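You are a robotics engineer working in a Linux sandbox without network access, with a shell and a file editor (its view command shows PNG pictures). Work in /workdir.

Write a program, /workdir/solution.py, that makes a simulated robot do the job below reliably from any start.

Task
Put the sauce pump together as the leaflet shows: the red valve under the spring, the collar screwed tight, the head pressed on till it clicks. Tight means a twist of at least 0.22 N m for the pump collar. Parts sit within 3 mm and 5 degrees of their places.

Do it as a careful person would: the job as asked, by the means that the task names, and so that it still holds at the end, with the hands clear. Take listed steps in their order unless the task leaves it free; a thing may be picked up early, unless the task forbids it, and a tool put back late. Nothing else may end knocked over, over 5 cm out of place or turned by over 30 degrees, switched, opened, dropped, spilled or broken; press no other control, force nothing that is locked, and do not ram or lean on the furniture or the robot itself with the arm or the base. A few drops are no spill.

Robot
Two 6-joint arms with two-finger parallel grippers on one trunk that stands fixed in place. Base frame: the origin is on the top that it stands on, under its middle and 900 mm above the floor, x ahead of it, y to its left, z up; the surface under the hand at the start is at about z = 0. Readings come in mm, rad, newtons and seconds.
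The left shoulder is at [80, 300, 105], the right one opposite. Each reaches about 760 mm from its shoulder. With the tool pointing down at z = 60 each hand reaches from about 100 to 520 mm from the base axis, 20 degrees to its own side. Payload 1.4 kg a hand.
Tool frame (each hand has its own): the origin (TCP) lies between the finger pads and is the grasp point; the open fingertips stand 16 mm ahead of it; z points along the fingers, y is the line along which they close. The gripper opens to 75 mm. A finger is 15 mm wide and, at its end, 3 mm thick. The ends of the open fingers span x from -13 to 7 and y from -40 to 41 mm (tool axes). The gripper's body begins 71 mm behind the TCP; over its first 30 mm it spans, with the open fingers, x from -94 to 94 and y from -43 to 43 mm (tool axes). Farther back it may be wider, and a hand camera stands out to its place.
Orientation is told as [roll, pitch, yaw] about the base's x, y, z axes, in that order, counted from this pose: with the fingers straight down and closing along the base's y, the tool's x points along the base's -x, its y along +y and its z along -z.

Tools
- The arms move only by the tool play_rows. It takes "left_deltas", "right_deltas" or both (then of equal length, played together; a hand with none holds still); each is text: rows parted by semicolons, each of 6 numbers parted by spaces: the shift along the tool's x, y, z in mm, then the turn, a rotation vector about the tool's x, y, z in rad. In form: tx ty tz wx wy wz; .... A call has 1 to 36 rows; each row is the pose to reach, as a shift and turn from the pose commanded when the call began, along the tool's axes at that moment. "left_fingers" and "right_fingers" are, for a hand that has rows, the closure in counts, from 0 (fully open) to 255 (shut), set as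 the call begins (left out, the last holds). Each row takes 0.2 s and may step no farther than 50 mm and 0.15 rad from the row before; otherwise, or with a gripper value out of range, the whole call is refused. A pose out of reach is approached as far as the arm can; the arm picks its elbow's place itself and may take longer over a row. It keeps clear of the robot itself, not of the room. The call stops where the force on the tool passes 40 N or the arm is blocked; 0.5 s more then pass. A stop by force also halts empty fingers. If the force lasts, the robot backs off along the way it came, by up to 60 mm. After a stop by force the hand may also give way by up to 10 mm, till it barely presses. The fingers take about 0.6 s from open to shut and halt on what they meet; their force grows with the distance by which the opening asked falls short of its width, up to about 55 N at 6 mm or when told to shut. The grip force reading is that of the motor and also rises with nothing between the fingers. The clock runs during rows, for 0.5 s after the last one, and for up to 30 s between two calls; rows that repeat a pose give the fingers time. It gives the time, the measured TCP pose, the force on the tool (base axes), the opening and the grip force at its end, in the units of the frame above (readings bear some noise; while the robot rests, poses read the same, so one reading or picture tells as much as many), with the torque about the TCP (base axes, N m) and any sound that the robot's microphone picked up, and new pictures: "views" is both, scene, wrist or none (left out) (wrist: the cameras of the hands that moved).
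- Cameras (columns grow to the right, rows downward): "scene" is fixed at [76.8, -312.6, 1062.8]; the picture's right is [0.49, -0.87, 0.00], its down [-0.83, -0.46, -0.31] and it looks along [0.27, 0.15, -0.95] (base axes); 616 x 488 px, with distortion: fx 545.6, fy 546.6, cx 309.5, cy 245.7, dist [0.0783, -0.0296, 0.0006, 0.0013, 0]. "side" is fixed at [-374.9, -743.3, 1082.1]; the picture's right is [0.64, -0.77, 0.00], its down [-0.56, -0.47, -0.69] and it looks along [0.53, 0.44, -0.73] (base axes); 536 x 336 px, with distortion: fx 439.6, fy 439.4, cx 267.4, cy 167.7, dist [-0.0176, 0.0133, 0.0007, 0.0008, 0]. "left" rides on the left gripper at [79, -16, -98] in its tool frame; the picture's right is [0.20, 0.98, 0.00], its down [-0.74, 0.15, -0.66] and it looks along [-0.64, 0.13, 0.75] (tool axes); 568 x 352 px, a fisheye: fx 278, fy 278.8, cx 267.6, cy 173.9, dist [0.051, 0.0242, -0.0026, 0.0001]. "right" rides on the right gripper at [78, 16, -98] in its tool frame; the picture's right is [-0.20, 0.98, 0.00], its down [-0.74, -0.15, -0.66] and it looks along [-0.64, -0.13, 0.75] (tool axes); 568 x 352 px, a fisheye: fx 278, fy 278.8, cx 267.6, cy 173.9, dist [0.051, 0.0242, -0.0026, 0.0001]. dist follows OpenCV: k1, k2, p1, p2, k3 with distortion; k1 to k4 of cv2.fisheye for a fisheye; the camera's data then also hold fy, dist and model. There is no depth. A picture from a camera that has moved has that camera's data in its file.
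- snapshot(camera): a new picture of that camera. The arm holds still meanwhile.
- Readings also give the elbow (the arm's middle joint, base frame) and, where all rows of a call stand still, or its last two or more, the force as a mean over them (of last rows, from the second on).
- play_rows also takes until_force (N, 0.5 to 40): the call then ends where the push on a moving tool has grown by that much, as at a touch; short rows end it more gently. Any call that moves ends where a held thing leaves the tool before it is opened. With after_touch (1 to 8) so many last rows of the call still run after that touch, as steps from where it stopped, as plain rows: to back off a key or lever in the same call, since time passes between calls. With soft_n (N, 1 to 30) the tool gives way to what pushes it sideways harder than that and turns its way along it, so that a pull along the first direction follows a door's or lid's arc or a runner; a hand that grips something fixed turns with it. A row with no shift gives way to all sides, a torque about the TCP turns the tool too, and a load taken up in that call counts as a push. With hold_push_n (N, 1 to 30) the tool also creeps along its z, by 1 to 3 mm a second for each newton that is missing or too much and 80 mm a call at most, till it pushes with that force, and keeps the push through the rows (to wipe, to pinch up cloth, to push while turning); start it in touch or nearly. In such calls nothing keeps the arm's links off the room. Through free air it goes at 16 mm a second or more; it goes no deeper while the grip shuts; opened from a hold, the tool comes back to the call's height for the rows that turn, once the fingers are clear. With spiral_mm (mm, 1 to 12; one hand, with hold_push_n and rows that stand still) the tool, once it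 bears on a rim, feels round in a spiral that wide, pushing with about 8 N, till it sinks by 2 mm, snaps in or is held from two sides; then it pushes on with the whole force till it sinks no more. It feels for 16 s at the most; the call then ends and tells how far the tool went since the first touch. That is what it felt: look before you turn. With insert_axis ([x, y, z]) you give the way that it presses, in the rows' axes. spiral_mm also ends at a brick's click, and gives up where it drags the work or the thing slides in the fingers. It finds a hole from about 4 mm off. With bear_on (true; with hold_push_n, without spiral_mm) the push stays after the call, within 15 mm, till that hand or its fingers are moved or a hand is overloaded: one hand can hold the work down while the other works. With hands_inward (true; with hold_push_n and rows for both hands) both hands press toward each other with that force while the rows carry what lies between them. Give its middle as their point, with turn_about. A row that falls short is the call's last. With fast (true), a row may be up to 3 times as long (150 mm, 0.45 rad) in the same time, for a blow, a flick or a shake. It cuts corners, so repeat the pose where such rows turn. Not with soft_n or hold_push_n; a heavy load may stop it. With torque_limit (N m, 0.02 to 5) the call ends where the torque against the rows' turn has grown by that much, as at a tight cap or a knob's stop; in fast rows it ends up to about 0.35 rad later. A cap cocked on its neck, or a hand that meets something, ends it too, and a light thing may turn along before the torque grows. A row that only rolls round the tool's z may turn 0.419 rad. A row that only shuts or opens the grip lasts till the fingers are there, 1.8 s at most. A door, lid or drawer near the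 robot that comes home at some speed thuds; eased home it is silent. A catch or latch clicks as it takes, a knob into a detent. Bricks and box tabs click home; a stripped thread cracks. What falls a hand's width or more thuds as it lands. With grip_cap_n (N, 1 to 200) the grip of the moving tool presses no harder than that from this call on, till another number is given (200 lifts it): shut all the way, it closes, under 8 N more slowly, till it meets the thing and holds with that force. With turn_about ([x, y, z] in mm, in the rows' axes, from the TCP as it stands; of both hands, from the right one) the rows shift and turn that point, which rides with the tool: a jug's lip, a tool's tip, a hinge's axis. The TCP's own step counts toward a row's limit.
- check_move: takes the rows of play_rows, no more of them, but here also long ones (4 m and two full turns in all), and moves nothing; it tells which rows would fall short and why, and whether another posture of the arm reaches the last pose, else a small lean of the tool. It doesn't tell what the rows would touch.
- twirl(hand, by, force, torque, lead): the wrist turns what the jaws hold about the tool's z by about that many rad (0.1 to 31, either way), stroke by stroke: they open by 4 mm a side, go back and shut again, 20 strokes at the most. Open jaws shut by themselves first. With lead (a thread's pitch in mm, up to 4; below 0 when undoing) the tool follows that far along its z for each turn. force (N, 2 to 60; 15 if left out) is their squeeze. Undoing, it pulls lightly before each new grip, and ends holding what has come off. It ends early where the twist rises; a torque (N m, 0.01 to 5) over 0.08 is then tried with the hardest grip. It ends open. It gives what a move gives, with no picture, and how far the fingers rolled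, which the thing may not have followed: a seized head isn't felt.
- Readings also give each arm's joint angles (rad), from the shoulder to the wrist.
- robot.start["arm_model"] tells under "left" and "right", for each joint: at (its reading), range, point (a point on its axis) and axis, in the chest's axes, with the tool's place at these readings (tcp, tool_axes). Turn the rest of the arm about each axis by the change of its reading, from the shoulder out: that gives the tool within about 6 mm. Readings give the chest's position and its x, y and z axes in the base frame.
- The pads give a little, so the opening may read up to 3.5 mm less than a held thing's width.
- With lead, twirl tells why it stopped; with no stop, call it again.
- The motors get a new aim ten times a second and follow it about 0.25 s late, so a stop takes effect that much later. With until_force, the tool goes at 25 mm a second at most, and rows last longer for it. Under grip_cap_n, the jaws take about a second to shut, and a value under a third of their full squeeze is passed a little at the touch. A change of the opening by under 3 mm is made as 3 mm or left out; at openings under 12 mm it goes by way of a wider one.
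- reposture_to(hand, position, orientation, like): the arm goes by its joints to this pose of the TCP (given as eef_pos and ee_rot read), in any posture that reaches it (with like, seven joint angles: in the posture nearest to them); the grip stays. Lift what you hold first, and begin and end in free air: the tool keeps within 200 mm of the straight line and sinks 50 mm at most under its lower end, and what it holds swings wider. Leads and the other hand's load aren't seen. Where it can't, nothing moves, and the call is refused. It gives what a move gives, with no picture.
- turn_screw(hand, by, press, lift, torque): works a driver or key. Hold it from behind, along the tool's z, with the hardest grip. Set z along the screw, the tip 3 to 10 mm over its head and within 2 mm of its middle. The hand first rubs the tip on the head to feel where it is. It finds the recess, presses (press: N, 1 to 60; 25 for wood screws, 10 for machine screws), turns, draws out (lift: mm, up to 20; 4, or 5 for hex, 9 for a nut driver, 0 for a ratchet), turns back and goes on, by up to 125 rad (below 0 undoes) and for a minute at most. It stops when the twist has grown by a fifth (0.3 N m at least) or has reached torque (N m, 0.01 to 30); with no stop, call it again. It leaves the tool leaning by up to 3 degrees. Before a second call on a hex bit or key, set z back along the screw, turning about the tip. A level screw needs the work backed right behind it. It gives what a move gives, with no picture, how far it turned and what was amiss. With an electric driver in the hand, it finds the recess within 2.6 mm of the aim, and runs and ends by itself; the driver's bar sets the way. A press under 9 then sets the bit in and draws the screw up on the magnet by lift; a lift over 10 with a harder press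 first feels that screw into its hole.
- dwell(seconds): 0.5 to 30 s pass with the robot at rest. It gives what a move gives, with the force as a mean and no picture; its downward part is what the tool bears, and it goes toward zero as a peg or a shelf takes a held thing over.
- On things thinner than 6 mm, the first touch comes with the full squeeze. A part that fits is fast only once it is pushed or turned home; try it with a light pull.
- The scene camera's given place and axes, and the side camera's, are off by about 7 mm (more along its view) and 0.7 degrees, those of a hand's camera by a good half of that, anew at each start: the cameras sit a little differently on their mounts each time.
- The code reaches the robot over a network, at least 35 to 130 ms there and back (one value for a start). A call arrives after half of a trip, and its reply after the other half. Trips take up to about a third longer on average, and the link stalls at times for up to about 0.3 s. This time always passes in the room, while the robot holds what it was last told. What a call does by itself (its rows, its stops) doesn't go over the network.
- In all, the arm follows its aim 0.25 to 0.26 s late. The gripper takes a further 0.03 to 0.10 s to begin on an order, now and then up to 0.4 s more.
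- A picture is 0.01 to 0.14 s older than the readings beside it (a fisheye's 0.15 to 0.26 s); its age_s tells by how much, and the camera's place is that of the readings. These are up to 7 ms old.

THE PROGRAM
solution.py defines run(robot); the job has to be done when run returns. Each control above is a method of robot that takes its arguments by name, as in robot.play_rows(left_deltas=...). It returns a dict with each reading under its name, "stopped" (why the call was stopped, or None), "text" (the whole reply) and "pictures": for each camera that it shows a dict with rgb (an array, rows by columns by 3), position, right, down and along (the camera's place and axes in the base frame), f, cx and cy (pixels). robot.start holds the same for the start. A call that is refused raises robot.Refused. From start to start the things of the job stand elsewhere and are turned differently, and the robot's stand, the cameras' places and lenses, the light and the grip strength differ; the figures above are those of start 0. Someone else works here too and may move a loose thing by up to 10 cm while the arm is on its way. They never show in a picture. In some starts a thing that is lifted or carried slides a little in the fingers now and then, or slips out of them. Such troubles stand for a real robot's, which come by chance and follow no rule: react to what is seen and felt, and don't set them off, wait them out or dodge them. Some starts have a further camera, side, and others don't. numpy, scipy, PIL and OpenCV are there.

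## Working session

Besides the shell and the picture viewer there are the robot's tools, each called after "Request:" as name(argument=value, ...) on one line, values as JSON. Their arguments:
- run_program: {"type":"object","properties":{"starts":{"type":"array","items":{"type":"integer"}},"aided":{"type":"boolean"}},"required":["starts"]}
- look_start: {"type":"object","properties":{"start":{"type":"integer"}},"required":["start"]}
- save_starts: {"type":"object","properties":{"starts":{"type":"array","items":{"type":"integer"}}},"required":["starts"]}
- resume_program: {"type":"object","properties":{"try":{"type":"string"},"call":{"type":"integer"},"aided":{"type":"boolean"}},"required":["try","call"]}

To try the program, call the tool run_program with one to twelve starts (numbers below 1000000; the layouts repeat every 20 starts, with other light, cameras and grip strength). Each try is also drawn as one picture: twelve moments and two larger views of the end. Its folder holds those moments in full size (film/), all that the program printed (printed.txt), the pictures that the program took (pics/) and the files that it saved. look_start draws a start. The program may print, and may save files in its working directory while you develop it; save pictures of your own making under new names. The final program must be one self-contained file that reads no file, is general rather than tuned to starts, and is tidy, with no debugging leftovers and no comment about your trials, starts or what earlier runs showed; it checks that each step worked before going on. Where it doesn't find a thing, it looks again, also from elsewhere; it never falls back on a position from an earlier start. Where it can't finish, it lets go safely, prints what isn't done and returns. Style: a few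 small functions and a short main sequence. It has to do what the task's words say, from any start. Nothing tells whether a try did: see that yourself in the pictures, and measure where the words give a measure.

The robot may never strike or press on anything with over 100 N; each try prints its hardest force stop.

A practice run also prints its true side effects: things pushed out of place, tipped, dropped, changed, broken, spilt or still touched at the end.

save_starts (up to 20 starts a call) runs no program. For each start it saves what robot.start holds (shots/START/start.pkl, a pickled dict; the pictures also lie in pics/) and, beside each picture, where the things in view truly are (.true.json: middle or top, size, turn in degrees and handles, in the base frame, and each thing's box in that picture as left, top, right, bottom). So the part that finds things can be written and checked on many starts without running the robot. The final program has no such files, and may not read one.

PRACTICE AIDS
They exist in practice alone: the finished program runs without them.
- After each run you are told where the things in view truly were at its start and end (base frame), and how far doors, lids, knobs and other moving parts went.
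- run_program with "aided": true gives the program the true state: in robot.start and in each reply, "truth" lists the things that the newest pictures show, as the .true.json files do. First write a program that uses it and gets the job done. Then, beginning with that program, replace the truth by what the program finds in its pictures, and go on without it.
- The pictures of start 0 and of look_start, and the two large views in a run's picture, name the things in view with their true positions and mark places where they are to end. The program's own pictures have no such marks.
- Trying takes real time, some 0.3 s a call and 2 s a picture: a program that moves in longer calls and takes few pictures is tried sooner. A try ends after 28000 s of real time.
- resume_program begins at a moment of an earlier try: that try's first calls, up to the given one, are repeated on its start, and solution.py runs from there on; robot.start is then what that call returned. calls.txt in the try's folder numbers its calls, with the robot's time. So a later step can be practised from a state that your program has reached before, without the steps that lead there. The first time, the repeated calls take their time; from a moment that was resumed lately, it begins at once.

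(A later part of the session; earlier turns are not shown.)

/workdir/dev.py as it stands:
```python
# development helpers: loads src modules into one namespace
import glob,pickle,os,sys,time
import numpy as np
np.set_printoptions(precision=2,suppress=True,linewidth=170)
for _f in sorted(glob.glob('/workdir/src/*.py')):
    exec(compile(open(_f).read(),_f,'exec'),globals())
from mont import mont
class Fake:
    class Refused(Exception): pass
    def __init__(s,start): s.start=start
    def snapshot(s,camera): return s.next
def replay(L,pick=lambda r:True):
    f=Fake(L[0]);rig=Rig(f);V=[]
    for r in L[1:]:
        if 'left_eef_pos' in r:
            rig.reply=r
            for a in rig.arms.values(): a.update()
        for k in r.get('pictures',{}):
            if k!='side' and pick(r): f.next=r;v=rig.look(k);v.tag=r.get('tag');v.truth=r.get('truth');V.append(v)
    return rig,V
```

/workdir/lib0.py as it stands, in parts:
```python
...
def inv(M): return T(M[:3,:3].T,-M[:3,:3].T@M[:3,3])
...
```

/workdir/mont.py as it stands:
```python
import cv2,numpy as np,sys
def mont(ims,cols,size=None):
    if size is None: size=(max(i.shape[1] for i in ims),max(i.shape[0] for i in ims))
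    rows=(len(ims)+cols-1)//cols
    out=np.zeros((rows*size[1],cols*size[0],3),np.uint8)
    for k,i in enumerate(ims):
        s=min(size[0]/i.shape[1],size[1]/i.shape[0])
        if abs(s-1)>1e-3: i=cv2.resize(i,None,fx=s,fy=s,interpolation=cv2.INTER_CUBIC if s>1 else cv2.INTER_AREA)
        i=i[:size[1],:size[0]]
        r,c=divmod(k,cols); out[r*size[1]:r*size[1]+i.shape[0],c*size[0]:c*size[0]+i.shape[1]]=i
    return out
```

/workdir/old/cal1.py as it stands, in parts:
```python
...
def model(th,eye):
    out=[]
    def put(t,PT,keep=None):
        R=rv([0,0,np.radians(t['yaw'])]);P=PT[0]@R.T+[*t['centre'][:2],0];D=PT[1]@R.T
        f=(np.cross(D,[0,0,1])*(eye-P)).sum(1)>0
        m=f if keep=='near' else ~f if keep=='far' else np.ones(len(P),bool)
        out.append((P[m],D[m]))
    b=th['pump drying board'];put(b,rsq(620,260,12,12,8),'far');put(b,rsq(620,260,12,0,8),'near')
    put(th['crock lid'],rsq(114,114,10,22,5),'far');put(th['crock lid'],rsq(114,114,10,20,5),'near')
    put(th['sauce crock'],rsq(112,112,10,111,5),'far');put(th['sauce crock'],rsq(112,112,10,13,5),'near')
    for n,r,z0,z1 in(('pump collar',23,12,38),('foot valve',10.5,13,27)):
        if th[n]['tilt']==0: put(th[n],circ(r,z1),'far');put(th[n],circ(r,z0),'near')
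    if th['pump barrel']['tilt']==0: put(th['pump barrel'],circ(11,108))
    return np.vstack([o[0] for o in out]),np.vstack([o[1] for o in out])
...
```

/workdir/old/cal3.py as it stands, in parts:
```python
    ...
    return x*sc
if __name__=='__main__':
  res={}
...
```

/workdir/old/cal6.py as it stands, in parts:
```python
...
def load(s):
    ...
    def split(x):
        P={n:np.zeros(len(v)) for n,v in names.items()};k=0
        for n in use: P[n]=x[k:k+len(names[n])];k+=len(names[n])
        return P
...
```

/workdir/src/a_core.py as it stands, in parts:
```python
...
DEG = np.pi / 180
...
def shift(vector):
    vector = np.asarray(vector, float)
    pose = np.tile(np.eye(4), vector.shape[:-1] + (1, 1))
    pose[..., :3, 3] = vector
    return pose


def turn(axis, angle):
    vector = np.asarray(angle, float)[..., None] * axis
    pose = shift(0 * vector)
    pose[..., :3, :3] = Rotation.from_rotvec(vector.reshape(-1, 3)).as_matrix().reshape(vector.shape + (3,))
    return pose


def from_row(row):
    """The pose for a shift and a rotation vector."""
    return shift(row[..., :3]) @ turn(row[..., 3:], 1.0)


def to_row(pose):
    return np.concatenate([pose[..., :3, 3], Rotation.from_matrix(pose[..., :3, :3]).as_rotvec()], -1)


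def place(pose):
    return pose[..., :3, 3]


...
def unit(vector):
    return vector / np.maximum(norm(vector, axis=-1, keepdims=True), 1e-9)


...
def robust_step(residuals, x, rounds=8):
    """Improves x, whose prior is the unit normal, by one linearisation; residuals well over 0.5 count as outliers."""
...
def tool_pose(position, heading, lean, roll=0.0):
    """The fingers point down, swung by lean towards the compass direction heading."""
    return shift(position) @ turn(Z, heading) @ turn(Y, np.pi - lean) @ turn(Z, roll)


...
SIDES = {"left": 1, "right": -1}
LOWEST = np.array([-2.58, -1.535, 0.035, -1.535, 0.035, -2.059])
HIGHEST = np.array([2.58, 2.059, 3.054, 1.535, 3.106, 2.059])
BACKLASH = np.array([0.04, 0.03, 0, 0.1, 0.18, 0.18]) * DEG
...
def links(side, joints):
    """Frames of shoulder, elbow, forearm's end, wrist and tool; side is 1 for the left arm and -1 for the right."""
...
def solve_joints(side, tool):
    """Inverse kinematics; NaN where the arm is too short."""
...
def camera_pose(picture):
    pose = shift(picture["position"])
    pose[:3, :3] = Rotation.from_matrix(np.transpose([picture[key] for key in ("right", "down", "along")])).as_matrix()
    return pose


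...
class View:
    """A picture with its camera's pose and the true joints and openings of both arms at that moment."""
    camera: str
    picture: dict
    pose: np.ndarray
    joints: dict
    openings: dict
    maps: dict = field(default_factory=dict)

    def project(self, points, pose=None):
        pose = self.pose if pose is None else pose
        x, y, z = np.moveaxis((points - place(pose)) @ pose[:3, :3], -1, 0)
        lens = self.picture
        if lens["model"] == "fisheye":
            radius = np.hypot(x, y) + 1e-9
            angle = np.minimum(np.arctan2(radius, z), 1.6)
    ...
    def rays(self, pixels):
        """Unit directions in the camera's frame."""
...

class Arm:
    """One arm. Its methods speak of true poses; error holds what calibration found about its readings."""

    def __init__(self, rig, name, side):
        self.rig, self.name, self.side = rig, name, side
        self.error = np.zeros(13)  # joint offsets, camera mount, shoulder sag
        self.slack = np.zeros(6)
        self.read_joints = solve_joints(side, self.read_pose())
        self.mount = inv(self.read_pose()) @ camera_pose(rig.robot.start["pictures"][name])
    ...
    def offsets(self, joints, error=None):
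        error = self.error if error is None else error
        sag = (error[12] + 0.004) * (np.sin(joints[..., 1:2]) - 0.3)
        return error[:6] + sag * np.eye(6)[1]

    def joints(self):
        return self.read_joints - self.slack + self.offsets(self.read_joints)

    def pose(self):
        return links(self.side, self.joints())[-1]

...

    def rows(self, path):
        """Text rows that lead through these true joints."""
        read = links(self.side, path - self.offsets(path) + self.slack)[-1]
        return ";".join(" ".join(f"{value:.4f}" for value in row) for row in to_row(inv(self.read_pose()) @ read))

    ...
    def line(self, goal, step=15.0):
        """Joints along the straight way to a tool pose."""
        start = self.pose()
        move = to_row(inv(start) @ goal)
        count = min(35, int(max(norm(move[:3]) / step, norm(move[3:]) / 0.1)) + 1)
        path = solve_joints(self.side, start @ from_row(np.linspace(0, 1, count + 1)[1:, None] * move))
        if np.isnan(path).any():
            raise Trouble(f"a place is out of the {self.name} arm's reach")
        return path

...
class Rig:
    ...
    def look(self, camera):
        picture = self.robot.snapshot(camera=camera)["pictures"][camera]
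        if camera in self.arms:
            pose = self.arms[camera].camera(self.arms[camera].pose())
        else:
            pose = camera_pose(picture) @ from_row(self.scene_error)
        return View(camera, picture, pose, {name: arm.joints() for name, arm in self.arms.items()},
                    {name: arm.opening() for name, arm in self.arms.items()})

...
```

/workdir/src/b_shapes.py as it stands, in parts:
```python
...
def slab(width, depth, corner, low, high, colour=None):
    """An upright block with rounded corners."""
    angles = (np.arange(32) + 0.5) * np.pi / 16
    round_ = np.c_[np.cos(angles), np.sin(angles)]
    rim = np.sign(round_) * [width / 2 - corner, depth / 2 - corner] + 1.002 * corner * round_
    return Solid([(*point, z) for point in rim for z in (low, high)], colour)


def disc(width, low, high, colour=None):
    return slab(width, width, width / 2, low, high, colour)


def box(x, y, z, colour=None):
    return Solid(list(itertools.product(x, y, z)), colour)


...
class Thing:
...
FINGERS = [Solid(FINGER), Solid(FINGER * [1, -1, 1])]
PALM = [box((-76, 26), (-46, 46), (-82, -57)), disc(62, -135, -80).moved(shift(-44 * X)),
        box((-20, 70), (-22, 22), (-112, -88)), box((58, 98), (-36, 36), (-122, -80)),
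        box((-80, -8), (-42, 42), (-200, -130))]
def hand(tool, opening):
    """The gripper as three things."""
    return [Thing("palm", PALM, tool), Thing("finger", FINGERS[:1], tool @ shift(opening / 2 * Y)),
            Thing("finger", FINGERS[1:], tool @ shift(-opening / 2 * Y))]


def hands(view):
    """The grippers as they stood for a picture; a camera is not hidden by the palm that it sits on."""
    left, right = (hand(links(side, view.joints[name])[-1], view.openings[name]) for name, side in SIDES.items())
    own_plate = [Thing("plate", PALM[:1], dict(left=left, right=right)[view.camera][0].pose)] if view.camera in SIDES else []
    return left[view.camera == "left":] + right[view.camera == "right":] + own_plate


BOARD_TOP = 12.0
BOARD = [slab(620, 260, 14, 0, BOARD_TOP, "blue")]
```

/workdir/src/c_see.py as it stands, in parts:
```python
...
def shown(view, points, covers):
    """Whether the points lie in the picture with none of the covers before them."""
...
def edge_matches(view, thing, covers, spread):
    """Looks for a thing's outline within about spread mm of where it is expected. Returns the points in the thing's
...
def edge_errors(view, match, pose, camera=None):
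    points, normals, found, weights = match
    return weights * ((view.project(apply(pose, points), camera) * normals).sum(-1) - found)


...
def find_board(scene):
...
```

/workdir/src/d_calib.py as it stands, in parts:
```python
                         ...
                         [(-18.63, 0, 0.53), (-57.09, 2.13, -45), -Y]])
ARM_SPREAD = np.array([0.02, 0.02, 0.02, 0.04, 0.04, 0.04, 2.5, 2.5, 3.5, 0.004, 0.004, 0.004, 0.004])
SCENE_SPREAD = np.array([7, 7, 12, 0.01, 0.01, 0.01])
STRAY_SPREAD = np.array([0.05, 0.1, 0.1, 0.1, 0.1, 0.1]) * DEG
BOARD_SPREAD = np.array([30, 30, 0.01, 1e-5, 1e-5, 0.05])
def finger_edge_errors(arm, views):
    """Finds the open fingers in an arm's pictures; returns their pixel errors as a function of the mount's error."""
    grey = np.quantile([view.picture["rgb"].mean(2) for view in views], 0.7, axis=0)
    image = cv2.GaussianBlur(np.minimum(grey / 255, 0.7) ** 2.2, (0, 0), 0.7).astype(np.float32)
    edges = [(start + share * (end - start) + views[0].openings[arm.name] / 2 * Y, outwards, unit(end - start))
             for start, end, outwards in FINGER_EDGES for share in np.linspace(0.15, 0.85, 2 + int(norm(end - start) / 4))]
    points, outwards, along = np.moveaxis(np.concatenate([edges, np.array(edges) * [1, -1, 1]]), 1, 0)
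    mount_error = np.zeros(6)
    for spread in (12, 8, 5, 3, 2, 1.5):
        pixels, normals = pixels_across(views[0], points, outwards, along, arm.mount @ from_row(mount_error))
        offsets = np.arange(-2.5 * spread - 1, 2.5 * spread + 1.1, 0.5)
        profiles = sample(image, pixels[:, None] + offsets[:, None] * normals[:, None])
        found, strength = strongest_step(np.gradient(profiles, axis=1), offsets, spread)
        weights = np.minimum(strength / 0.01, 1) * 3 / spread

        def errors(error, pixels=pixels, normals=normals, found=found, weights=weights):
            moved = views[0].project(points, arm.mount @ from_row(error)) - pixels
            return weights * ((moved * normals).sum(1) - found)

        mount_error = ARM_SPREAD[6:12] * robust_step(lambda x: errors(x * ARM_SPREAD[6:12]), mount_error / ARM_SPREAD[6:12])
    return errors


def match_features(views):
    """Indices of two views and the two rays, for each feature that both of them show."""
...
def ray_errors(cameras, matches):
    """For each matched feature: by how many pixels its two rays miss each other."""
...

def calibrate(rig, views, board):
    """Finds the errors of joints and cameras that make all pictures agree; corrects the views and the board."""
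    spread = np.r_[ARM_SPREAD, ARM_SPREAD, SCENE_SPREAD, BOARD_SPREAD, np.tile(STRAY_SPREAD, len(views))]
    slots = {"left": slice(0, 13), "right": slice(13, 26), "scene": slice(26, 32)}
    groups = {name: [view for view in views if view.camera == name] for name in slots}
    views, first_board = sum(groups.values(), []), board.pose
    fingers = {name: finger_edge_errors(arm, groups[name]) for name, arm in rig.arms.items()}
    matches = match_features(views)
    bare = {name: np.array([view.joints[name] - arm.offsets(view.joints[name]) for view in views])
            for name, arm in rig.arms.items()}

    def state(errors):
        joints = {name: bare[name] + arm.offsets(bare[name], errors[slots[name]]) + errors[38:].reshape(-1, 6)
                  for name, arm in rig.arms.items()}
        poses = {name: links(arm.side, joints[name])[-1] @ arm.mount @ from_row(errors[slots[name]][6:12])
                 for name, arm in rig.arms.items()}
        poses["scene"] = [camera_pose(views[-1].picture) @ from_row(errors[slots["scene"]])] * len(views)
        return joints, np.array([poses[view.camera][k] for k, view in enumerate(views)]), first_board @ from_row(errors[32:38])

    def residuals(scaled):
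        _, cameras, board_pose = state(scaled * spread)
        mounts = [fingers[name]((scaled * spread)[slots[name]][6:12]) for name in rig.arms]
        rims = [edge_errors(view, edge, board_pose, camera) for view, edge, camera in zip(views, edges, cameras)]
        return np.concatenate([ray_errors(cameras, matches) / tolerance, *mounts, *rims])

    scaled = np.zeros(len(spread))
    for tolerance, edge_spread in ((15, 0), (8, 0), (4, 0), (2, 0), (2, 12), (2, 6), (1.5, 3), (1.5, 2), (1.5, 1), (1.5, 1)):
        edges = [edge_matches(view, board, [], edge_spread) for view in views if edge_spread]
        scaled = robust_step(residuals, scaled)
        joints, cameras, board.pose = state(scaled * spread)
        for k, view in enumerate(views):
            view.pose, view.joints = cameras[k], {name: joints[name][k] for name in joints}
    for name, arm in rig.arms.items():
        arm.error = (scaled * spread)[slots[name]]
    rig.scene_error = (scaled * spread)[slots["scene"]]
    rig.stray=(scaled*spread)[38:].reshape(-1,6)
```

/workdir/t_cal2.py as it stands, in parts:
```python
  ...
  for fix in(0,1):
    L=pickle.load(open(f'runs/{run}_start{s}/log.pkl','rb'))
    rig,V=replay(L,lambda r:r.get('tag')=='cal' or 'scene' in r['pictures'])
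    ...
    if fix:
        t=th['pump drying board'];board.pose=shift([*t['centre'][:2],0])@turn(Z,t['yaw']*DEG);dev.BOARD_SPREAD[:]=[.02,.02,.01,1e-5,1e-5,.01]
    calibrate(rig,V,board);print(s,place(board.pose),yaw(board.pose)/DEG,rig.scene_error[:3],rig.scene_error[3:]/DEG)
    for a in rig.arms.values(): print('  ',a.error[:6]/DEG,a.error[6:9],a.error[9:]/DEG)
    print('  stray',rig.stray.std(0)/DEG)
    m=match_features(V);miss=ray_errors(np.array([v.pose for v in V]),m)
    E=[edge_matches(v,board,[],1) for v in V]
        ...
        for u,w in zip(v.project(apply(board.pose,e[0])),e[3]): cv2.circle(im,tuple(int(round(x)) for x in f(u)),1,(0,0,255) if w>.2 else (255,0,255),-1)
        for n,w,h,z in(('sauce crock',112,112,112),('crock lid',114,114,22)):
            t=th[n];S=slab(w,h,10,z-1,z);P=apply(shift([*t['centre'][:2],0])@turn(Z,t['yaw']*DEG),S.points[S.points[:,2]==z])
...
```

View /workdir/v/a.png

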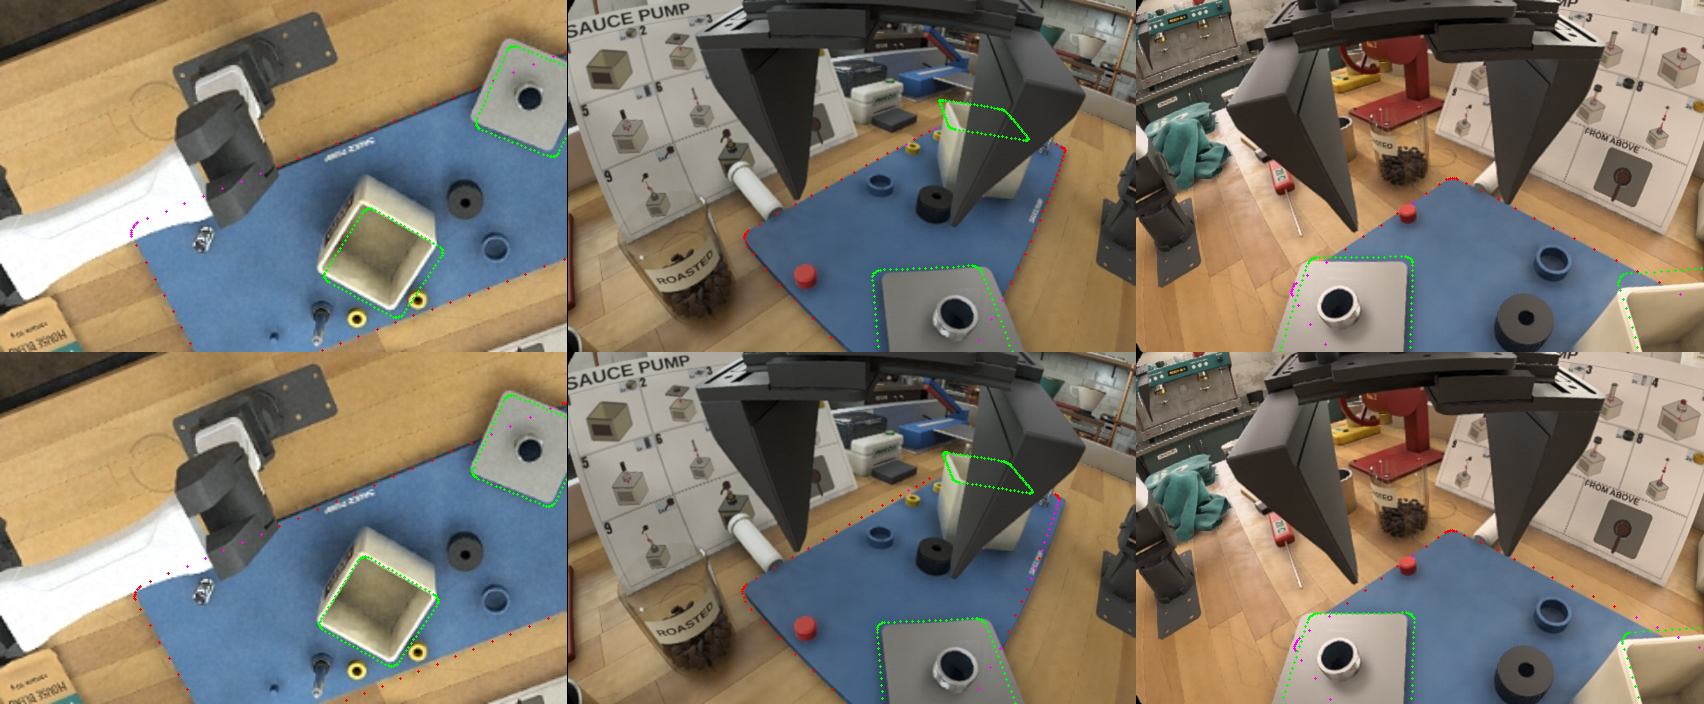

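```bash
cd /workdir && cat > t_free.py <<'E'
import dev
from dev import *
import warnings;warnings.simplefilter('ignore')
def free(run,s):
    L=pickle.load(open(f'runs/{run}_start{s}/log.pkl','rb'))
    rig,V=replay(L,lambda r:r.get('tag')=='cal' or 'scene' in r['pictures'] or (run=='005' and 'left_eef_pos' in r))
    V=[v for v in V if v.camera=='left'][:12]+[v for v in V if v.camera=='right'][:12]+V[:1]
    bare=[v.joints.get(v.camera,np.zeros(6))-rig.arms['left'].offsets(v.joints.get(v.camera,np.zeros(6))) for v in V]
    th={t['name']:t for r in L for t in r['truth']}
    board=find_board(V[-1]);calibrate(rig,V,board);m=match_features(V);n=len(V)
    P0=np.array([v.pose for v in V]);sp=np.r_[np.tile([6,6,6,.01,.01,.01],n),.02,.02,.02];x=0*sp
    px=[]
    for k in(0,1):
        px.append(np.zeros((len(m[0]),2)))
        for i,v in enumerate(V): px[k][m[k]==i]=v.project(m[2+k][m[k]==i],np.eye(4))
    cam={'left':0,'right':1,'scene':2};base=[dict(v.picture) for v in V];cache={}
    def setf(f):
        for v,b in zip(V,base): v.picture=dict(b,f=b['f']*(1+f[cam[v.camera]]),fy=b['fy']*(1+f[cam[v.camera]]))
        key=tuple(f)
        if key not in cache:
            R=[np.zeros((len(m[0]),3)) for k in(0,1)]
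            for k in(0,1):
                for i,v in enumerate(V):
                    if (m[k]==i).any(): R[k][m[k]==i]=v.rays(px[k][m[k]==i])
            cache[key]=[m[0],m[1],*R]
        return cache[key]
    def res(x):
        e=x*sp;C=P0@from_row(e[:-3].reshape(-1,6));mm=setf(e[-3:])
        return np.concatenate([ray_errors(C,mm)/1.]+[edge_errors(v,E,board.pose,c) for v,E,c in zip(V,EE,C)])
    for spread in(2,1,1):
        EE=[edge_matches(v,board,[],spread) for v in V];x=robust_step(res,x);e=x*sp;mm=setf(e[-3:])
        for v,c in zip(V,P0@from_row(e[:-3].reshape(-1,6))): v.pose=c
    miss=ray_errors(np.array([v.pose for v in V]),mm)
    print(s,'focal',e[-3:]*100,'miss',np.median(abs(miss)),(abs(miss)<.6).sum(),place(board.pose),yaw(board.pose)/DEG,th['pump drying board']['centre'],th['pump drying board']['yaw'],flush=True)
    return dict(V=V,bare=bare,board=board.pose,th=th,mount={k:a.mount for k,a in rig.arms.items()},err={k:a.error for k,a in rig.arms.items()})
if __name__=='__main__':
    from multiprocessing import Pool
    cv2.setNumThreads(1)
    J=[('006',2),('006',9),('006',16),('006',19),('005',1),('005',3),('005',9)]
    pickle.dump(dict(zip(J,Pool(2).starmap(free,J))),open('free.pkl','wb'))
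E
sed -i 's/^from mont import mont/from mont import mont\nimport __main__/' dev.py; export OMP_NUM_THREADS=1 OPENBLAS_NUM_THREADS=1; time python t_free.py
```

```text
9 focal [ 0.23  0.27 -3.32] miss 0.2761586176723787 8687 [326.69 -61.6   -0.  ] -89.39263593548823 [335.0, -66.0, 14.0] -90.0
2 focal [ 0.21  0.25 -1.44] miss 0.3067170184667649 8122 [307.58  11.37  -0.  ] -91.94101676277604 [313.0, 16.0, 14.0] -90.0
16 focal [ 0.31  0.41 -2.75] miss 0.21683859957787624 10563 [ 308.18 -234.12   -0.  ] -89.37404094113359 [322.0, -230.0, 14.0] -89.0
19 focal [ 0.3   0.34 -1.21] miss 0.29215397356220474 8018 [349.94 129.    -0.  ] -90.4331446849817 [353.0, 127.0, 14.0] -91.0
1 focal [ 0.31  0.13 -0.66] miss 0.3158141344628988 13556 [340.17 -84.16   0.  ] -92.35888807044904 [335.0, -70.0, 14.0] -90.0
3 focal [ 0.43  0.4  -4.91] miss 0.3905793561878515 15738 [ 340.22 -114.16   -0.  ] -88.32591313420083 [335.0, -120.0, 14.0] -90.0
9 focal [ 0.53  0.25 -2.73] miss 0.37091045230478453 13484 [330.32 -63.42  -0.  ] -89.1003097885655 [335.0, -66.0, 14.0] -90.0
real	1m24.115s
user	2m22.806s
sys	0m5.279s
```

```bash
cd /workdir && cat > t_reg.py <<'E'
from dev import *
from scipy.optimize import least_squares
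D=pickle.load(open('free.pkl','rb'))
for key,d in D.items():
    t=d['th']['pump drying board'];G=shift([*t['centre'][:2],0])@turn(Z,t['yaw']*DEG)@inv(d['board'])
    v=d['V'][-1];e=to_row(G@v.pose@inv(shift(-place(G@v.pose))@G@v.pose)@shift(-place(G@v.pose))@G@v.pose@inv(camera_pose(v.picture)));print(key,'scene',place(G@v.pose)-v.picture['position'],e[3:]/DEG)
    for h,s in SIDES.items():
        I=[k for k,v in enumerate(d['V']) if v.camera==h];C=np.array([G@d['V'][k].pose for k in I]);Q=np.array([d['bare'][k] for k in I])
        out=''
        for ub in(1e-3,20):
            sp=np.r_[[.03]*3,[.05]*3,.5,.5,1,.003,.003,.003,.005,[ub]*3];e0=np.r_[np.zeros(6),d['err'][h][6:12],np.zeros(4)]
            def tl(e,Q): return shift(e[13:16])@links(s,Q+e[:6]+(e[12]+.004)*(np.sin(Q[:,1:2])-.3)*np.eye(6)[1])[-1]
            def f(x):
                e=e0+x*sp;r=to_row(inv(tl(e,Q)@d['mount'][h]@from_row(e[6:12]))@C);return np.r_[(r/[.7,.7,.7,.003,.003,.003]).ravel(),x]
            r=least_squares(f,0*sp);e=e0+r.x*sp;R=r.fun[:-16].reshape(-1,6)
            out+=' res %.2fmm %.2fdeg'%(R[:,:3].std()*.7,R[:,3:].std()*.003/DEG)
        q=solve_joints(s,tool_pose([400,300*s,130],0,0))[None]
        print('  ',h[0],out,e[:6]/DEG,'sag %.2f'%(e[12]/DEG),'base',e[13:],'home err',place(tl(e,q))[0]-[400,300*s,130])
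E
python t_reg.py
```

```text
('006', 2) scene [ 6.47 -7.03  1.57] [ 1.35 -0.26 -0.28]
   l  res 0.78mm 0.12deg res 0.45mm 0.09deg [-0.9   0.28  0.15 -0.5  -1.6  -0.89] sag 0.24 base [-4.53 -1.32  2.54] home err [-2.82  0.1  -0.26]
   r  res 2.91mm 0.34deg res 0.78mm 0.16deg [-0.37  0.77  0.59  2.98 -3.35  1.17] sag 0.43 base [15.93 -5.09  2.39] home err [ 1.75  3.42 -1.22]
('006', 9) scene [-0.46  0.76 29.73] [0.5  0.55 0.11]
   l  res 2.49mm 0.19deg res 0.41mm 0.11deg [ 0.8   0.35 -0.23  2.69  2.18 -5.05] sag 0.07 base [12.33 -6.23  0.67] home err [ 2.4  -0.61  1.95]
   r  res 1.00mm 0.16deg res 0.51mm 0.15deg [ 0.45  0.96  0.12  0.41  2.13 -1.33] sag 0.05 base [3.39 2.75 6.15] home err [ 1.68 -1.82  0.69]
('006', 16) scene [ 4.83 12.32 15.84] [0.57 0.49 0.24]
   l  res 1.65mm 0.23deg res 0.52mm 0.10deg [-0.53  0.46  0.31  1.34 -2.13  0.06] sag 0.09 base [9.53 3.35 1.66] home err [ 3.    0.22 -0.96]
   r  res 2.31mm 0.24deg res 0.46mm 0.13deg [-0.2   0.6   0.71  2.59  0.42  1.95] sag 0.21 base [12.76  2.95  3.91] home err [-0.36  2.07  0.24]
('006', 19) scene [ 8.45 -0.26  1.39] [0.91 0.07 0.08]
   l  res 1.42mm 0.12deg res 0.75mm 0.11deg [ 0.3   0.27  0.43  0.66  0.22 -0.31] sag 0.29 base [ 5.02 -3.79  2.2 ] home err [ 0.76 -4.69 -0.65]
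   r  res 0.76mm 0.14deg res 0.58mm 0.14deg [-0.5   0.19  0.84 -0.86  0.04 -2.  ] sag 0.10 base [-2.19  2.1   4.67] home err [-1.65 -2.51 -0.31]
('005', 1) scene [ 2.48  1.08 -8.1 ] [ 0.59  0.49 -0.11]
   l  res 3.15mm 0.28deg res 0.59mm 0.17deg [-0.08  0.78 -1.59 -2.94 -1.01  1.19] sag 0.24 base [-22.12   3.34  -0.71] home err [-3.43  0.   -1.43]
   r  res 0.93mm 0.13deg res 0.57mm 0.14deg [ 0.11  0.32 -0.25  1.81  1.92 -0.68] sag -0.19 base [ 3.09  2.34 -0.59] home err [-3.39 -3.1   0.14]
('005', 3) scene [-4.86  2.68 27.34] [-0.07 -0.12 -0.2 ]
   l  res 0.96mm 0.16deg res 0.47mm 0.15deg [-0.08  0.68 -0.44  2.37 -0.84 -0.56] sag -0.03 base [ 5.95  1.88 -0.92] home err [-1.99  0.31 -1.16]
   r  res 2.24mm 0.24deg res 0.43mm 0.15deg [ 0.12  0.62 -0.6  -2.17  0.97 -1.65] sag -0.05 base [-12.44   2.07   1.46] home err [-0.79 -1.29 -1.42]
('005', 9) scene [-3.98  8.97 30.93] [ 0.23  0.45 -0.22]
   l  res 1.32mm 0.14deg res 0.44mm 0.12deg [ 0.86  0.28 -0.85  2.83  2.59 -5.25] sag -0.01 base [ 8.19 -5.13 -3.61] home err [-0.02  1.43  0.44]
   r  res 0.97mm 0.17deg res 0.38mm 0.15deg [ 0.3   0.73 -0.79  0.75  2.59 -1.44] sag -0.01 base [-0.9   4.44  0.98] home err [-0.7  -2.37  0.36]
```

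```bash
cd /workdir && python - <<'E'
s=open('/workdir/src/a_core.py').read()
i=s.index('class Arm:');j=s.index('    def rows(self')
s=s[:i]+'''class ArmModel:
    """How an arm and its camera truly lie at given readings.

    The error holds 6 joint offsets, 6 numbers for the camera's mount, the shoulder's sag and a shift of the base."""

    def __init__(self, side, mount, error):
        self.side, self.mount, self.error = side, mount @ from_row(error[6:12]), error
        home = solve_joints(side, tool_pose([400, 297 * side, 130], 0, 0))
        wrong, right = place(links(side, np.array([home + self.offsets(home), home]))[-1])
        self.base = shift(error[13:] + right - wrong)

    def offsets(self, joints):
        return self.error[:6] + (self.error[12] + 0.002) * (np.sin(joints[..., 1:2]) - 0.3) * np.eye(6)[1]

    def links(self, joints):
        return [self.base @ link for link in links(self.side, joints + self.offsets(joints))]

    def tool(self, joints):
        return self.links(joints)[-1]

    def solve(self, tool):
        joints = solve_joints(self.side, inv(self.base) @ tool)
        return joints - self.offsets(joints - self.error[:6])


def room(joints):
    """How far these joints are from the nearest limit."""
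    return np.nan_to_num(np.minimum(joints - LOWEST, HIGHEST - joints).min(-1), nan=-9)


class Arm:
    """One arm: its readings, and moves to true poses."""

    def __init__(self, rig, name, side):
        self.rig, self.name, self.side = rig, name, side
        self.slack, self.read_joints = np.zeros(6), solve_joints(side, self.read_pose())
        self.drawn_mount = inv(self.read_pose()) @ camera_pose(rig.robot.start["pictures"][name])
        self.model = ArmModel(side, self.drawn_mount, np.zeros(16))

    def reading(self, key):
        return np.array(self.rig.reply[f"{self.name}_{key}"])

    def read_pose(self):
        roll, pitch, heading = self.reading("ee_rot")
        return shift(self.reading("eef_pos")) @ turn(Z, heading) @ turn(Y, pitch) @ turn(X, roll) @ turn(Y, np.pi)

    def update(self):
        joints = solve_joints(self.side, self.read_pose())
        self.slack = np.clip(self.slack + joints - self.read_joints, -BACKLASH, BACKLASH)
        self.read_joints = joints

    def joints(self):
        return self.read_joints - self.slack

    def pose(self):
        return self.model.tool(self.joints())

    def opening(self):
        return float(self.reading("opening"))

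'''+s[j:]
s=s.replace('''        """Text rows that lead through these true joints."""
        read = links(self.side, path - self.offsets(path) + self.slack)[-1]''','''        """Text rows that lead through these joints."""
        read = links(self.side, path + self.slack)[-1]''')
s=s.replace("path = solve_joints(self.side, start @","path = self.model.solve(start @")
s=s.replace('''            pose = self.arms[camera].camera(self.arms[camera].pose())''','''            pose = self.arms[camera].pose() @ self.arms[camera].model.mount''')
s=s.replace('''        return View(camera, picture, pose, {name: arm.joints() for name, arm in self.arms.items()},
                    {name: arm.opening() for name, arm in self.arms.items()})''','''        return View(camera, picture, pose, {name: arm.joints() for name, arm in self.arms.items()},
                    {name: (arm.pose(), arm.opening()) for name, arm in self.arms.items()})''')
s=s.replace('''and the true joints and openings of both arms at that moment''','''and with the joints, tool poses and openings of both arms at that moment''').replace("    openings: dict\n","    hands: dict\n")
open('/workdir/src/a_core.py','w').write(s)
s=open('/workdir/src/b_shapes.py').read()
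i=s.index('def hands(view)');j=s.index('BOARD_TOP =')
s=s[:i]+'''def hands(view):
    """What of the grippers can get in a picture's way."""
    pieces = [(name, piece) for name in SIDES for piece in hand(*view.hands[name])]
    return [piece for name, piece in pieces if (name, piece.name) != (view.camera, "body")]


'''+s[j:]
s=s.replace('''PALM = [box((-76, 26), (-46, 46), (-82, -57)), disc(62''','''PALM = box((-76, 26), (-46, 46), (-82, -57))
BODY = [disc(62''').replace('''    """The gripper as three things."""
    return [Thing("palm", PALM, tool), Thing("finger", FINGERS[:1], tool @ shift(opening / 2 * Y)),
            Thing("finger", FINGERS[1:], tool @ shift(-opening / 2 * Y))]''','''    fingers = [Thing("finger", [finger], tool @ shift(sign * opening / 2 * Y)) for finger, sign in zip(FINGERS, (1, -1))]
    return fingers + [Thing("palm", [PALM], tool), Thing("body", BODY, tool)]''')
open('/workdir/src/b_shapes.py','w').write(s)
s=open('/workdir/src/d_calib.py').read()
s=s.replace("views[0].openings[arm.name]","views[0].hands[arm.name][1]").replace("arm.mount @","arm.drawn_mount @")
s=s.replace("ARM_SPREAD = np.array([0.02, 0.02, 0.02, 0.04, 0.04, 0.04, 2.5, 2.5, 3.5, 0.004, 0.004, 0.004, 0.004])","ARM_SPREAD = np.array([0.01, 0.012, 0.012, 0.04, 0.04, 0.04, 2.5, 2.5, 3.5, 0.004, 0.004, 0.004, 0.003, 2, 2, 1.2])")
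s=s.replace("[7, 7, 12,","[7, 7, 15,")
i=s.index('def calibrate')
s=s[:i]+'''def calibrate(rig, views, board):
    """Finds the errors of arms and cameras that make all pictures agree; corrects the views and the board."""
    spreads = [ARM_SPREAD, ARM_SPREAD, SCENE_SPREAD, BOARD_SPREAD, np.tile(STRAY_SPREAD, len(views))]
    fingers = [finger_edge_errors(arm, [view for view in views if view.camera == name]) for name, arm in rig.arms.items()]
    matches, first_board = match_features(views), board.pose
    joints = {name: np.array([view.joints[name] for view in views]) for name in rig.arms}
    drawn = np.array([camera_pose(view.picture) for view in views])

    def state(scaled):
        *arms, scene, moved, stray = np.split(scaled * np.concatenate(spreads), np.cumsum([len(s) for s in spreads[:-1]]))
        models = {name: ArmModel(arm.side, arm.drawn_mount, error) for (name, arm), error in zip(rig.arms.items(), arms)}
        poses = {name: model.tool(joints[name] + stray.reshape(-1, 6)) @ model.mount for name, model in models.items()}
        poses["scene"] = drawn @ from_row(scene)
        cameras = np.array([poses[view.camera][k] for k, view in enumerate(views)])
        return models, scene, cameras, first_board @ from_row(moved)

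    def residuals(scaled):
        models, _, cameras, board_pose = state(scaled)
        mounts = [errors(model.error[6:12]) for errors, model in zip(fingers, models.values())]
        rims = [edge_errors(view, edge, board_pose, camera) for view, edge, camera in zip(views, edges, cameras)]
        return np.concatenate([ray_errors(cameras, matches) / tolerance, *mounts, *rims])

    scaled = np.zeros(sum(map(len, spreads)))
    for tolerance, edge_spread in ((30, 0), (12, 0), (5, 0), (2.5, 0), (2, 8), (2, 4), (1.5, 2), (1.5, 1)):
        edges = [edge_matches(view, board, [], edge_spread) for view in views if edge_spread]
        scaled = robust_step(residuals, scaled)
        models, rig.scene_error, cameras, board.pose = state(scaled)
        for view, camera in zip(views, cameras):
            view.pose = camera
            view.hands = {name: (model.tool(view.joints[name]), view.hands[name][1]) for name, model in models.items()}
    for name, arm in rig.arms.items():
        arm.model = models[name]
'''
open('/workdir/src/d_calib.py','w').write(s)
s=open('/workdir/t_cal.py').read()
s=s.replace("print('  ',a.error[:6]/DEG,a.error[6:9],a.error[9:]/DEG)","e=a.model.error;print('  ',e[:6]/DEG,e[6:9],e[9:13]/DEG,e[13:])").replace("    print('  stray',rig.stray.std(0)/DEG)\n","")
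s=s.replace("    for v in [V[4]","    print('  model-view',np.array([to_row(inv(v.hands[v.camera][0]@rig.arms[v.camera].model.mount)@v.pose) for v in V[1:]]).std(0)*[1,1,1,57,57,57])\n    for v in [V[4]")
open('/workdir/t_cal.py','w').write(s)
E
export OMP_NUM_THREADS=1 OPENBLAS_NUM_THREADS=1; python t_cal.py
```

```text
[300.   3.   0.] -89.99999999999999 [313.0, 16.0, 14.0] 0.049079437999999975
2 t 9.2 [311.89  15.23   0.  ] -90.48386416950734
   [-0.5   0.53 -0.33 -0.27 -1.55 -0.85] [ 2.9  -0.18  3.56] [-0.11  0.21 -0.17  0.17] [-0.71 -0.76  0.49]
   [-0.62  0.76  0.04  3.43 -3.41  1.41] [ 4.43 -0.85 -8.29] [-0.21 -0.08 -0.03  0.21] [ 0.29  0.76 -0.51]
  miss 0.2891999267268457 9090 [0.15 0.27 0.08 0.18 0.25 0.12 0.28 0.24 0.09 0.18 0.28 0.26 0.25 0.14 0.24 0.34 0.21]
  model-view [0.3  0.45 0.31 0.14 0.13 0.13]
[334. -74.   0.] -88.99999999999999 [335.0, -66.0, 14.0] 0.03423011499999973
9 t 8.3 [333.38 -65.79  -0.  ] -89.75059621180014
   [ 0.44  0.49 -0.2   2.49  2.2  -4.96] [ 0.58  2.39 -0.62] [-0.01 -0.02 -0.14  0.12] [-0.28  1.08  1.65]
   [ 0.55  0.92  0.56 -0.02  2.23 -1.49] [-0.04 -2.38  4.87] [-0.51 -0.15  0.1   0.08] [ 0.21 -1.19  1.83]
  miss 0.26271184945033327 9697 [0.17 0.15 0.27 0.34 0.38 0.3   nan 0.28 0.32 0.13 0.37 0.33 0.28 0.18 0.24 0.21 0.29]
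  model-view [0.32 0.19 0.22 0.08 0.13 0.11]
[ 323. -257.    0.] -88.99999999999999 [322.0, -230.0, 14.0] 0.03320084599999973
16 t 9.1 [ 319.64 -231.33   -0.  ] -88.96199092643981
   [-0.65  0.63  0.17  1.44 -2.1   0.13] [2.78 0.44 2.2 ] [0.13 0.19 0.08 0.12] [ 0.78 -0.47  0.22]
   [-0.04  0.77  0.37  2.74  0.32  2.11] [-2.2   1.31 -1.21] [-0.09 -0.08  0.37  0.09] [-0.76 -0.07  0.94]
  miss 0.22192190142994814 11362 [0.12 0.17 0.17 0.12 0.37 0.24  nan 0.53 0.09 0.29 0.37 0.27 0.21 0.24 0.42 0.3  0.17]
  model-view [0.27 0.13 0.26 0.06 0.12 0.1 ]
[347. 107.   0.] -90.99999999999999 [353.0, 127.0, 14.0] 0.034671124999995584
19 t 8.9 [351.6  127.97  -0.  ] -90.72594330091995
   [-0.02  0.63 -0.04  0.7   0.2  -0.24] [ 4.55 -0.55  4.23] [-0.09  0.29  0.12  0.15] [-0.2   0.35  0.42]
   [-0.08  0.46  0.21 -0.43  0.08 -1.79] [ 3.71  1.58 -0.63] [-0.31  0.08 -0.12  0.09] [-0.04 -0.51  0.79]
  miss 0.28859402513801174 8992 [0.08 0.19 0.13 0.35 0.38 0.12 0.2  0.28 0.35 0.12 0.19 0.14 0.18 0.27 0.04 0.19 0.14]
  model-view [0.33 0.18 0.23 0.09 0.13 0.11]
```

View /workdir/v/a.png

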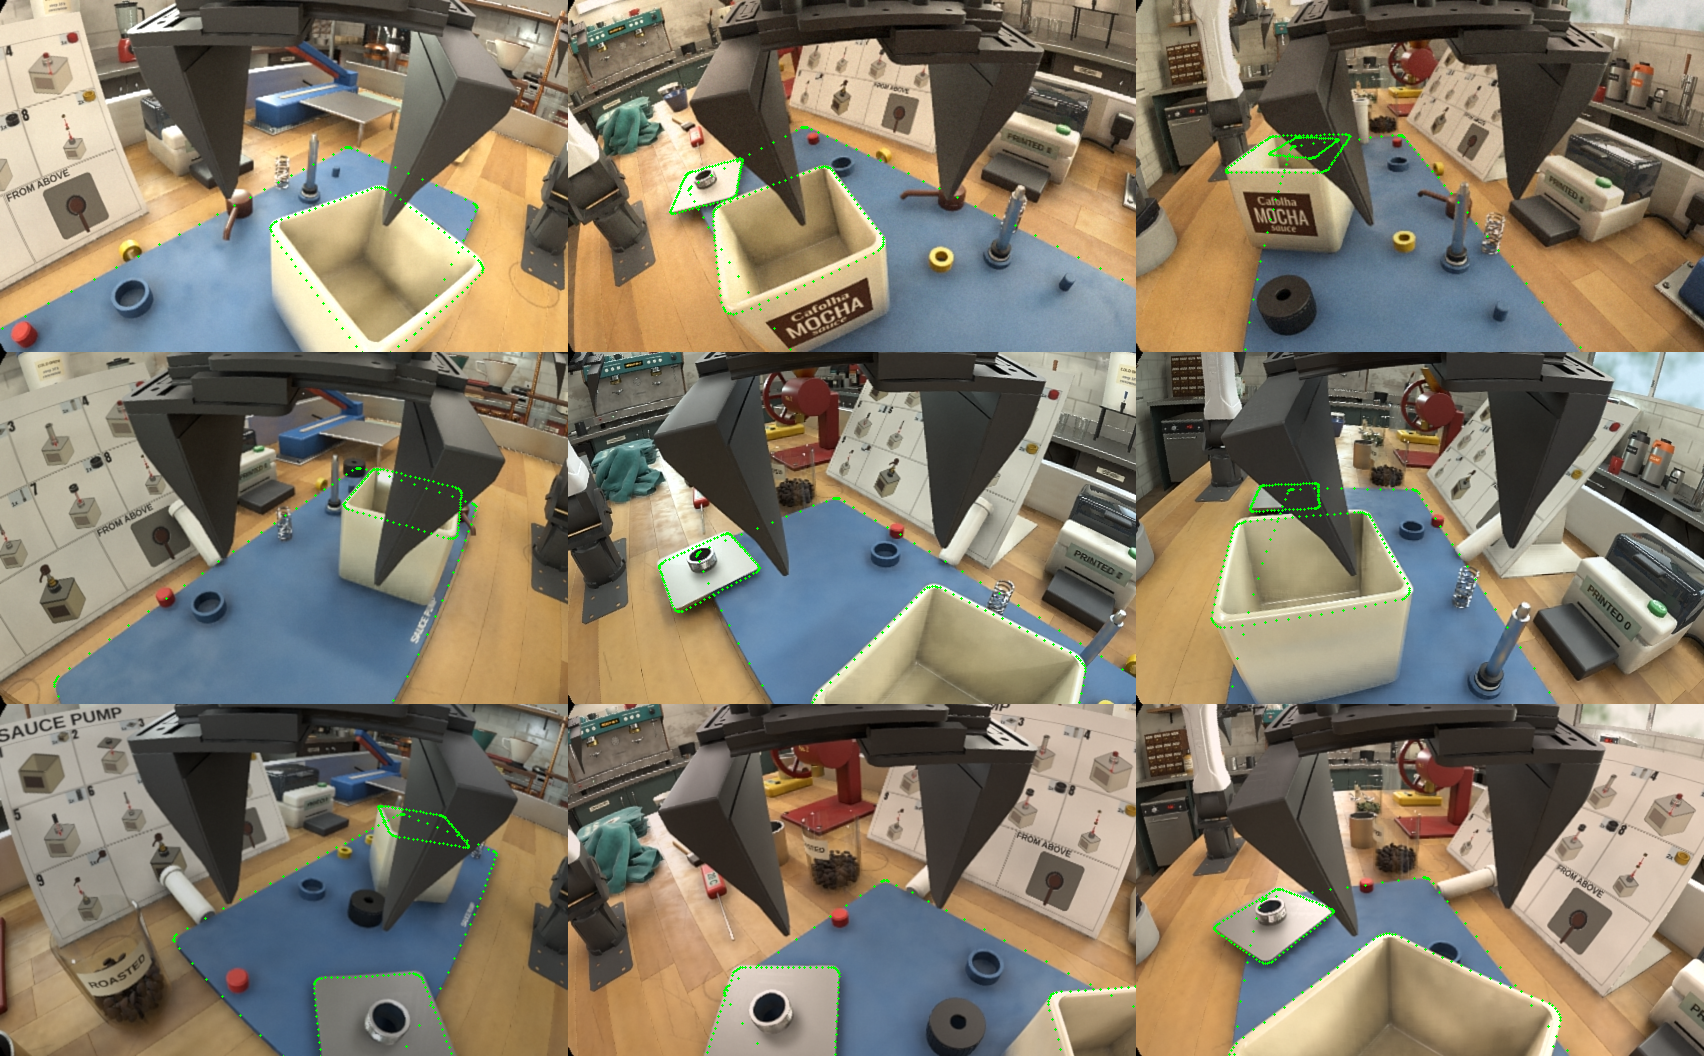

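```bash
cd /workdir && git add -A >/dev/null && git commit -qm "core, calibration" && cat >> dev.py <<'E'
def rectify(v,centre,half=(30,30),k=7,up=Z):
    centre=np.array(centre,float);d=centre-place(v.pose);r=unit(np.cross(d,up))
    a,b=np.meshgrid(np.arange(-half[0]*k,half[0]*k)/k,-np.arange(-half[1]*k,half[1]*k)/k)
    px=v.project(centre+a[...,None]*r+b[...,None]*up).astype(np.float32)
    im=cv2.remap(v.picture['rgb'][:,:,::-1],px,None,cv2.INTER_CUBIC)
    for i in range(-half[0]//5*5,half[0]+1,5):
        for j in range(-half[1]//5*5,half[1]+1,5):
            cv2.circle(im,((i+half[0])*k,(half[1]-j)*k),2 if i==0 or j==0 else 1,(0,255,0),-1)
    cv2.putText(im,'el%.0f d%.0f z%.0f'%(np.degrees(np.arcsin(-unit(d)[2])),norm(d),centre[2]),(2,12),0,.45,(255,255,255));return im
E
cat > t_prof.py <<'E'
from dev import *
ims={}
for run,s in [('005',1),('005',3)]:
    L=pickle.load(open(f'runs/{run}_start{s}/log.pkl','rb'))
    rig,V=replay(L,lambda r:'scene' in r['pictures'] or 'left_eef_pos' in r)
    C=[v for v in V if v.camera=='left'][:10]+[v for v in V if v.camera=='right'][:10]+V[:1]
    board=find_board(V[0]);calibrate(rig,C,board)
    for v in V:
        if v not in C: v.hands={n:(a.model.tool(v.joints[n]),75) for n,a in rig.arms.items()};v.pose=v.hands[v.camera][0]@rig.arms[v.camera].model.mount
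    th={t['name']:t for r in L for t in r['truth'] if t.get('tilt')==0}
    crock=Thing('c',[slab(112,112,10,0,100)],shift([*th['sauce crock']['centre'][:2],12])@turn(Z,th['sauce crock']['yaw']*DEG))
    for n,z in(('crock lid',30),('pump barrel',90),('foot valve',20),('return spring',35),('pump plunger',35),('pump plunger',85),('portion ring',20),('pump collar',25),('pump head',25)):
        if n not in th: continue
        c=np.r_[th[n]['centre'][:2],z]
        W=[v for v in V[1:] if shown(v,c+np.array([[0,0,0],[0,15,0],[0,-15,0],[0,0,20],[0,0,-15]]),[crock]).all()]
        if W:
            v=min(W,key=lambda v:norm(place(v.pose)-c)+1.0*(v.pose[2,3]-z));ims.setdefault((n,z),[]).append((norm(place(v.pose)-c),rectify(v,c,(30,30),7)))
cv2.imwrite('v/a.png',mont([min(x,key=lambda y:y[0])[1] for x in ims.values()]+[max(ims[k],key=lambda y:y[0])[1] for k in(('crock lid',30),('pump plunger',85),('pump barrel',90))],4))
E
export OMP_NUM_THREADS=1 OPENBLAS_NUM_THREADS=1; python t_prof.py; python - <<'E'
import pickle,numpy as np
R={}
for s in range(20):
    import json,glob
    th={t['name']:t for f in glob.glob(f'/workdir/shots/{s}/pics/*.true.json') for t in json.load(open(f))['things']}
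    b=np.array(th['pump drying board']['centre'])
    for n,t in th.items():
        if not n.startswith(('pump b','pump c','pump h','foot','return','portion','crock','sauce c','pump d')): R.setdefault(n,[]).append((np.array(t['centre'])-[b[0],b[1],0],t.get('size'),t.get('yaw')))
for n,v in R.items():
    c=np.array([x[0] for x in v]);print(n,len(v),c.min(0),c.max(0),v[0][1],sorted({x[2] for x in v if x[2] is not None}))
print([(int(x[0][0]),int(x[0][1])) for x in R['sauce pump leaflet']],[(int(x[0][0]),int(x[0][1])) for x in R['label printer']])
E
```

```text
bash: git: command not found
Traceback (most recent call last):
  File "/workdir/t_prof.py", line 17, in <module>
    v=min(W,key=lambda v:norm(place(v.pose)-c)+1.0*(v.pose[2,3]-z));ims.setdefault((n,z),[]).append((norm(place(v.pose)-c),rectify(v,c,(30,30),7)))
                                                                                                                           ^^^^^^^
NameError: name 'rectify' is not defined
Traceback (most recent call last):
  File "<stdin>", line 6, in <module>
KeyError: 'pump drying board'
```

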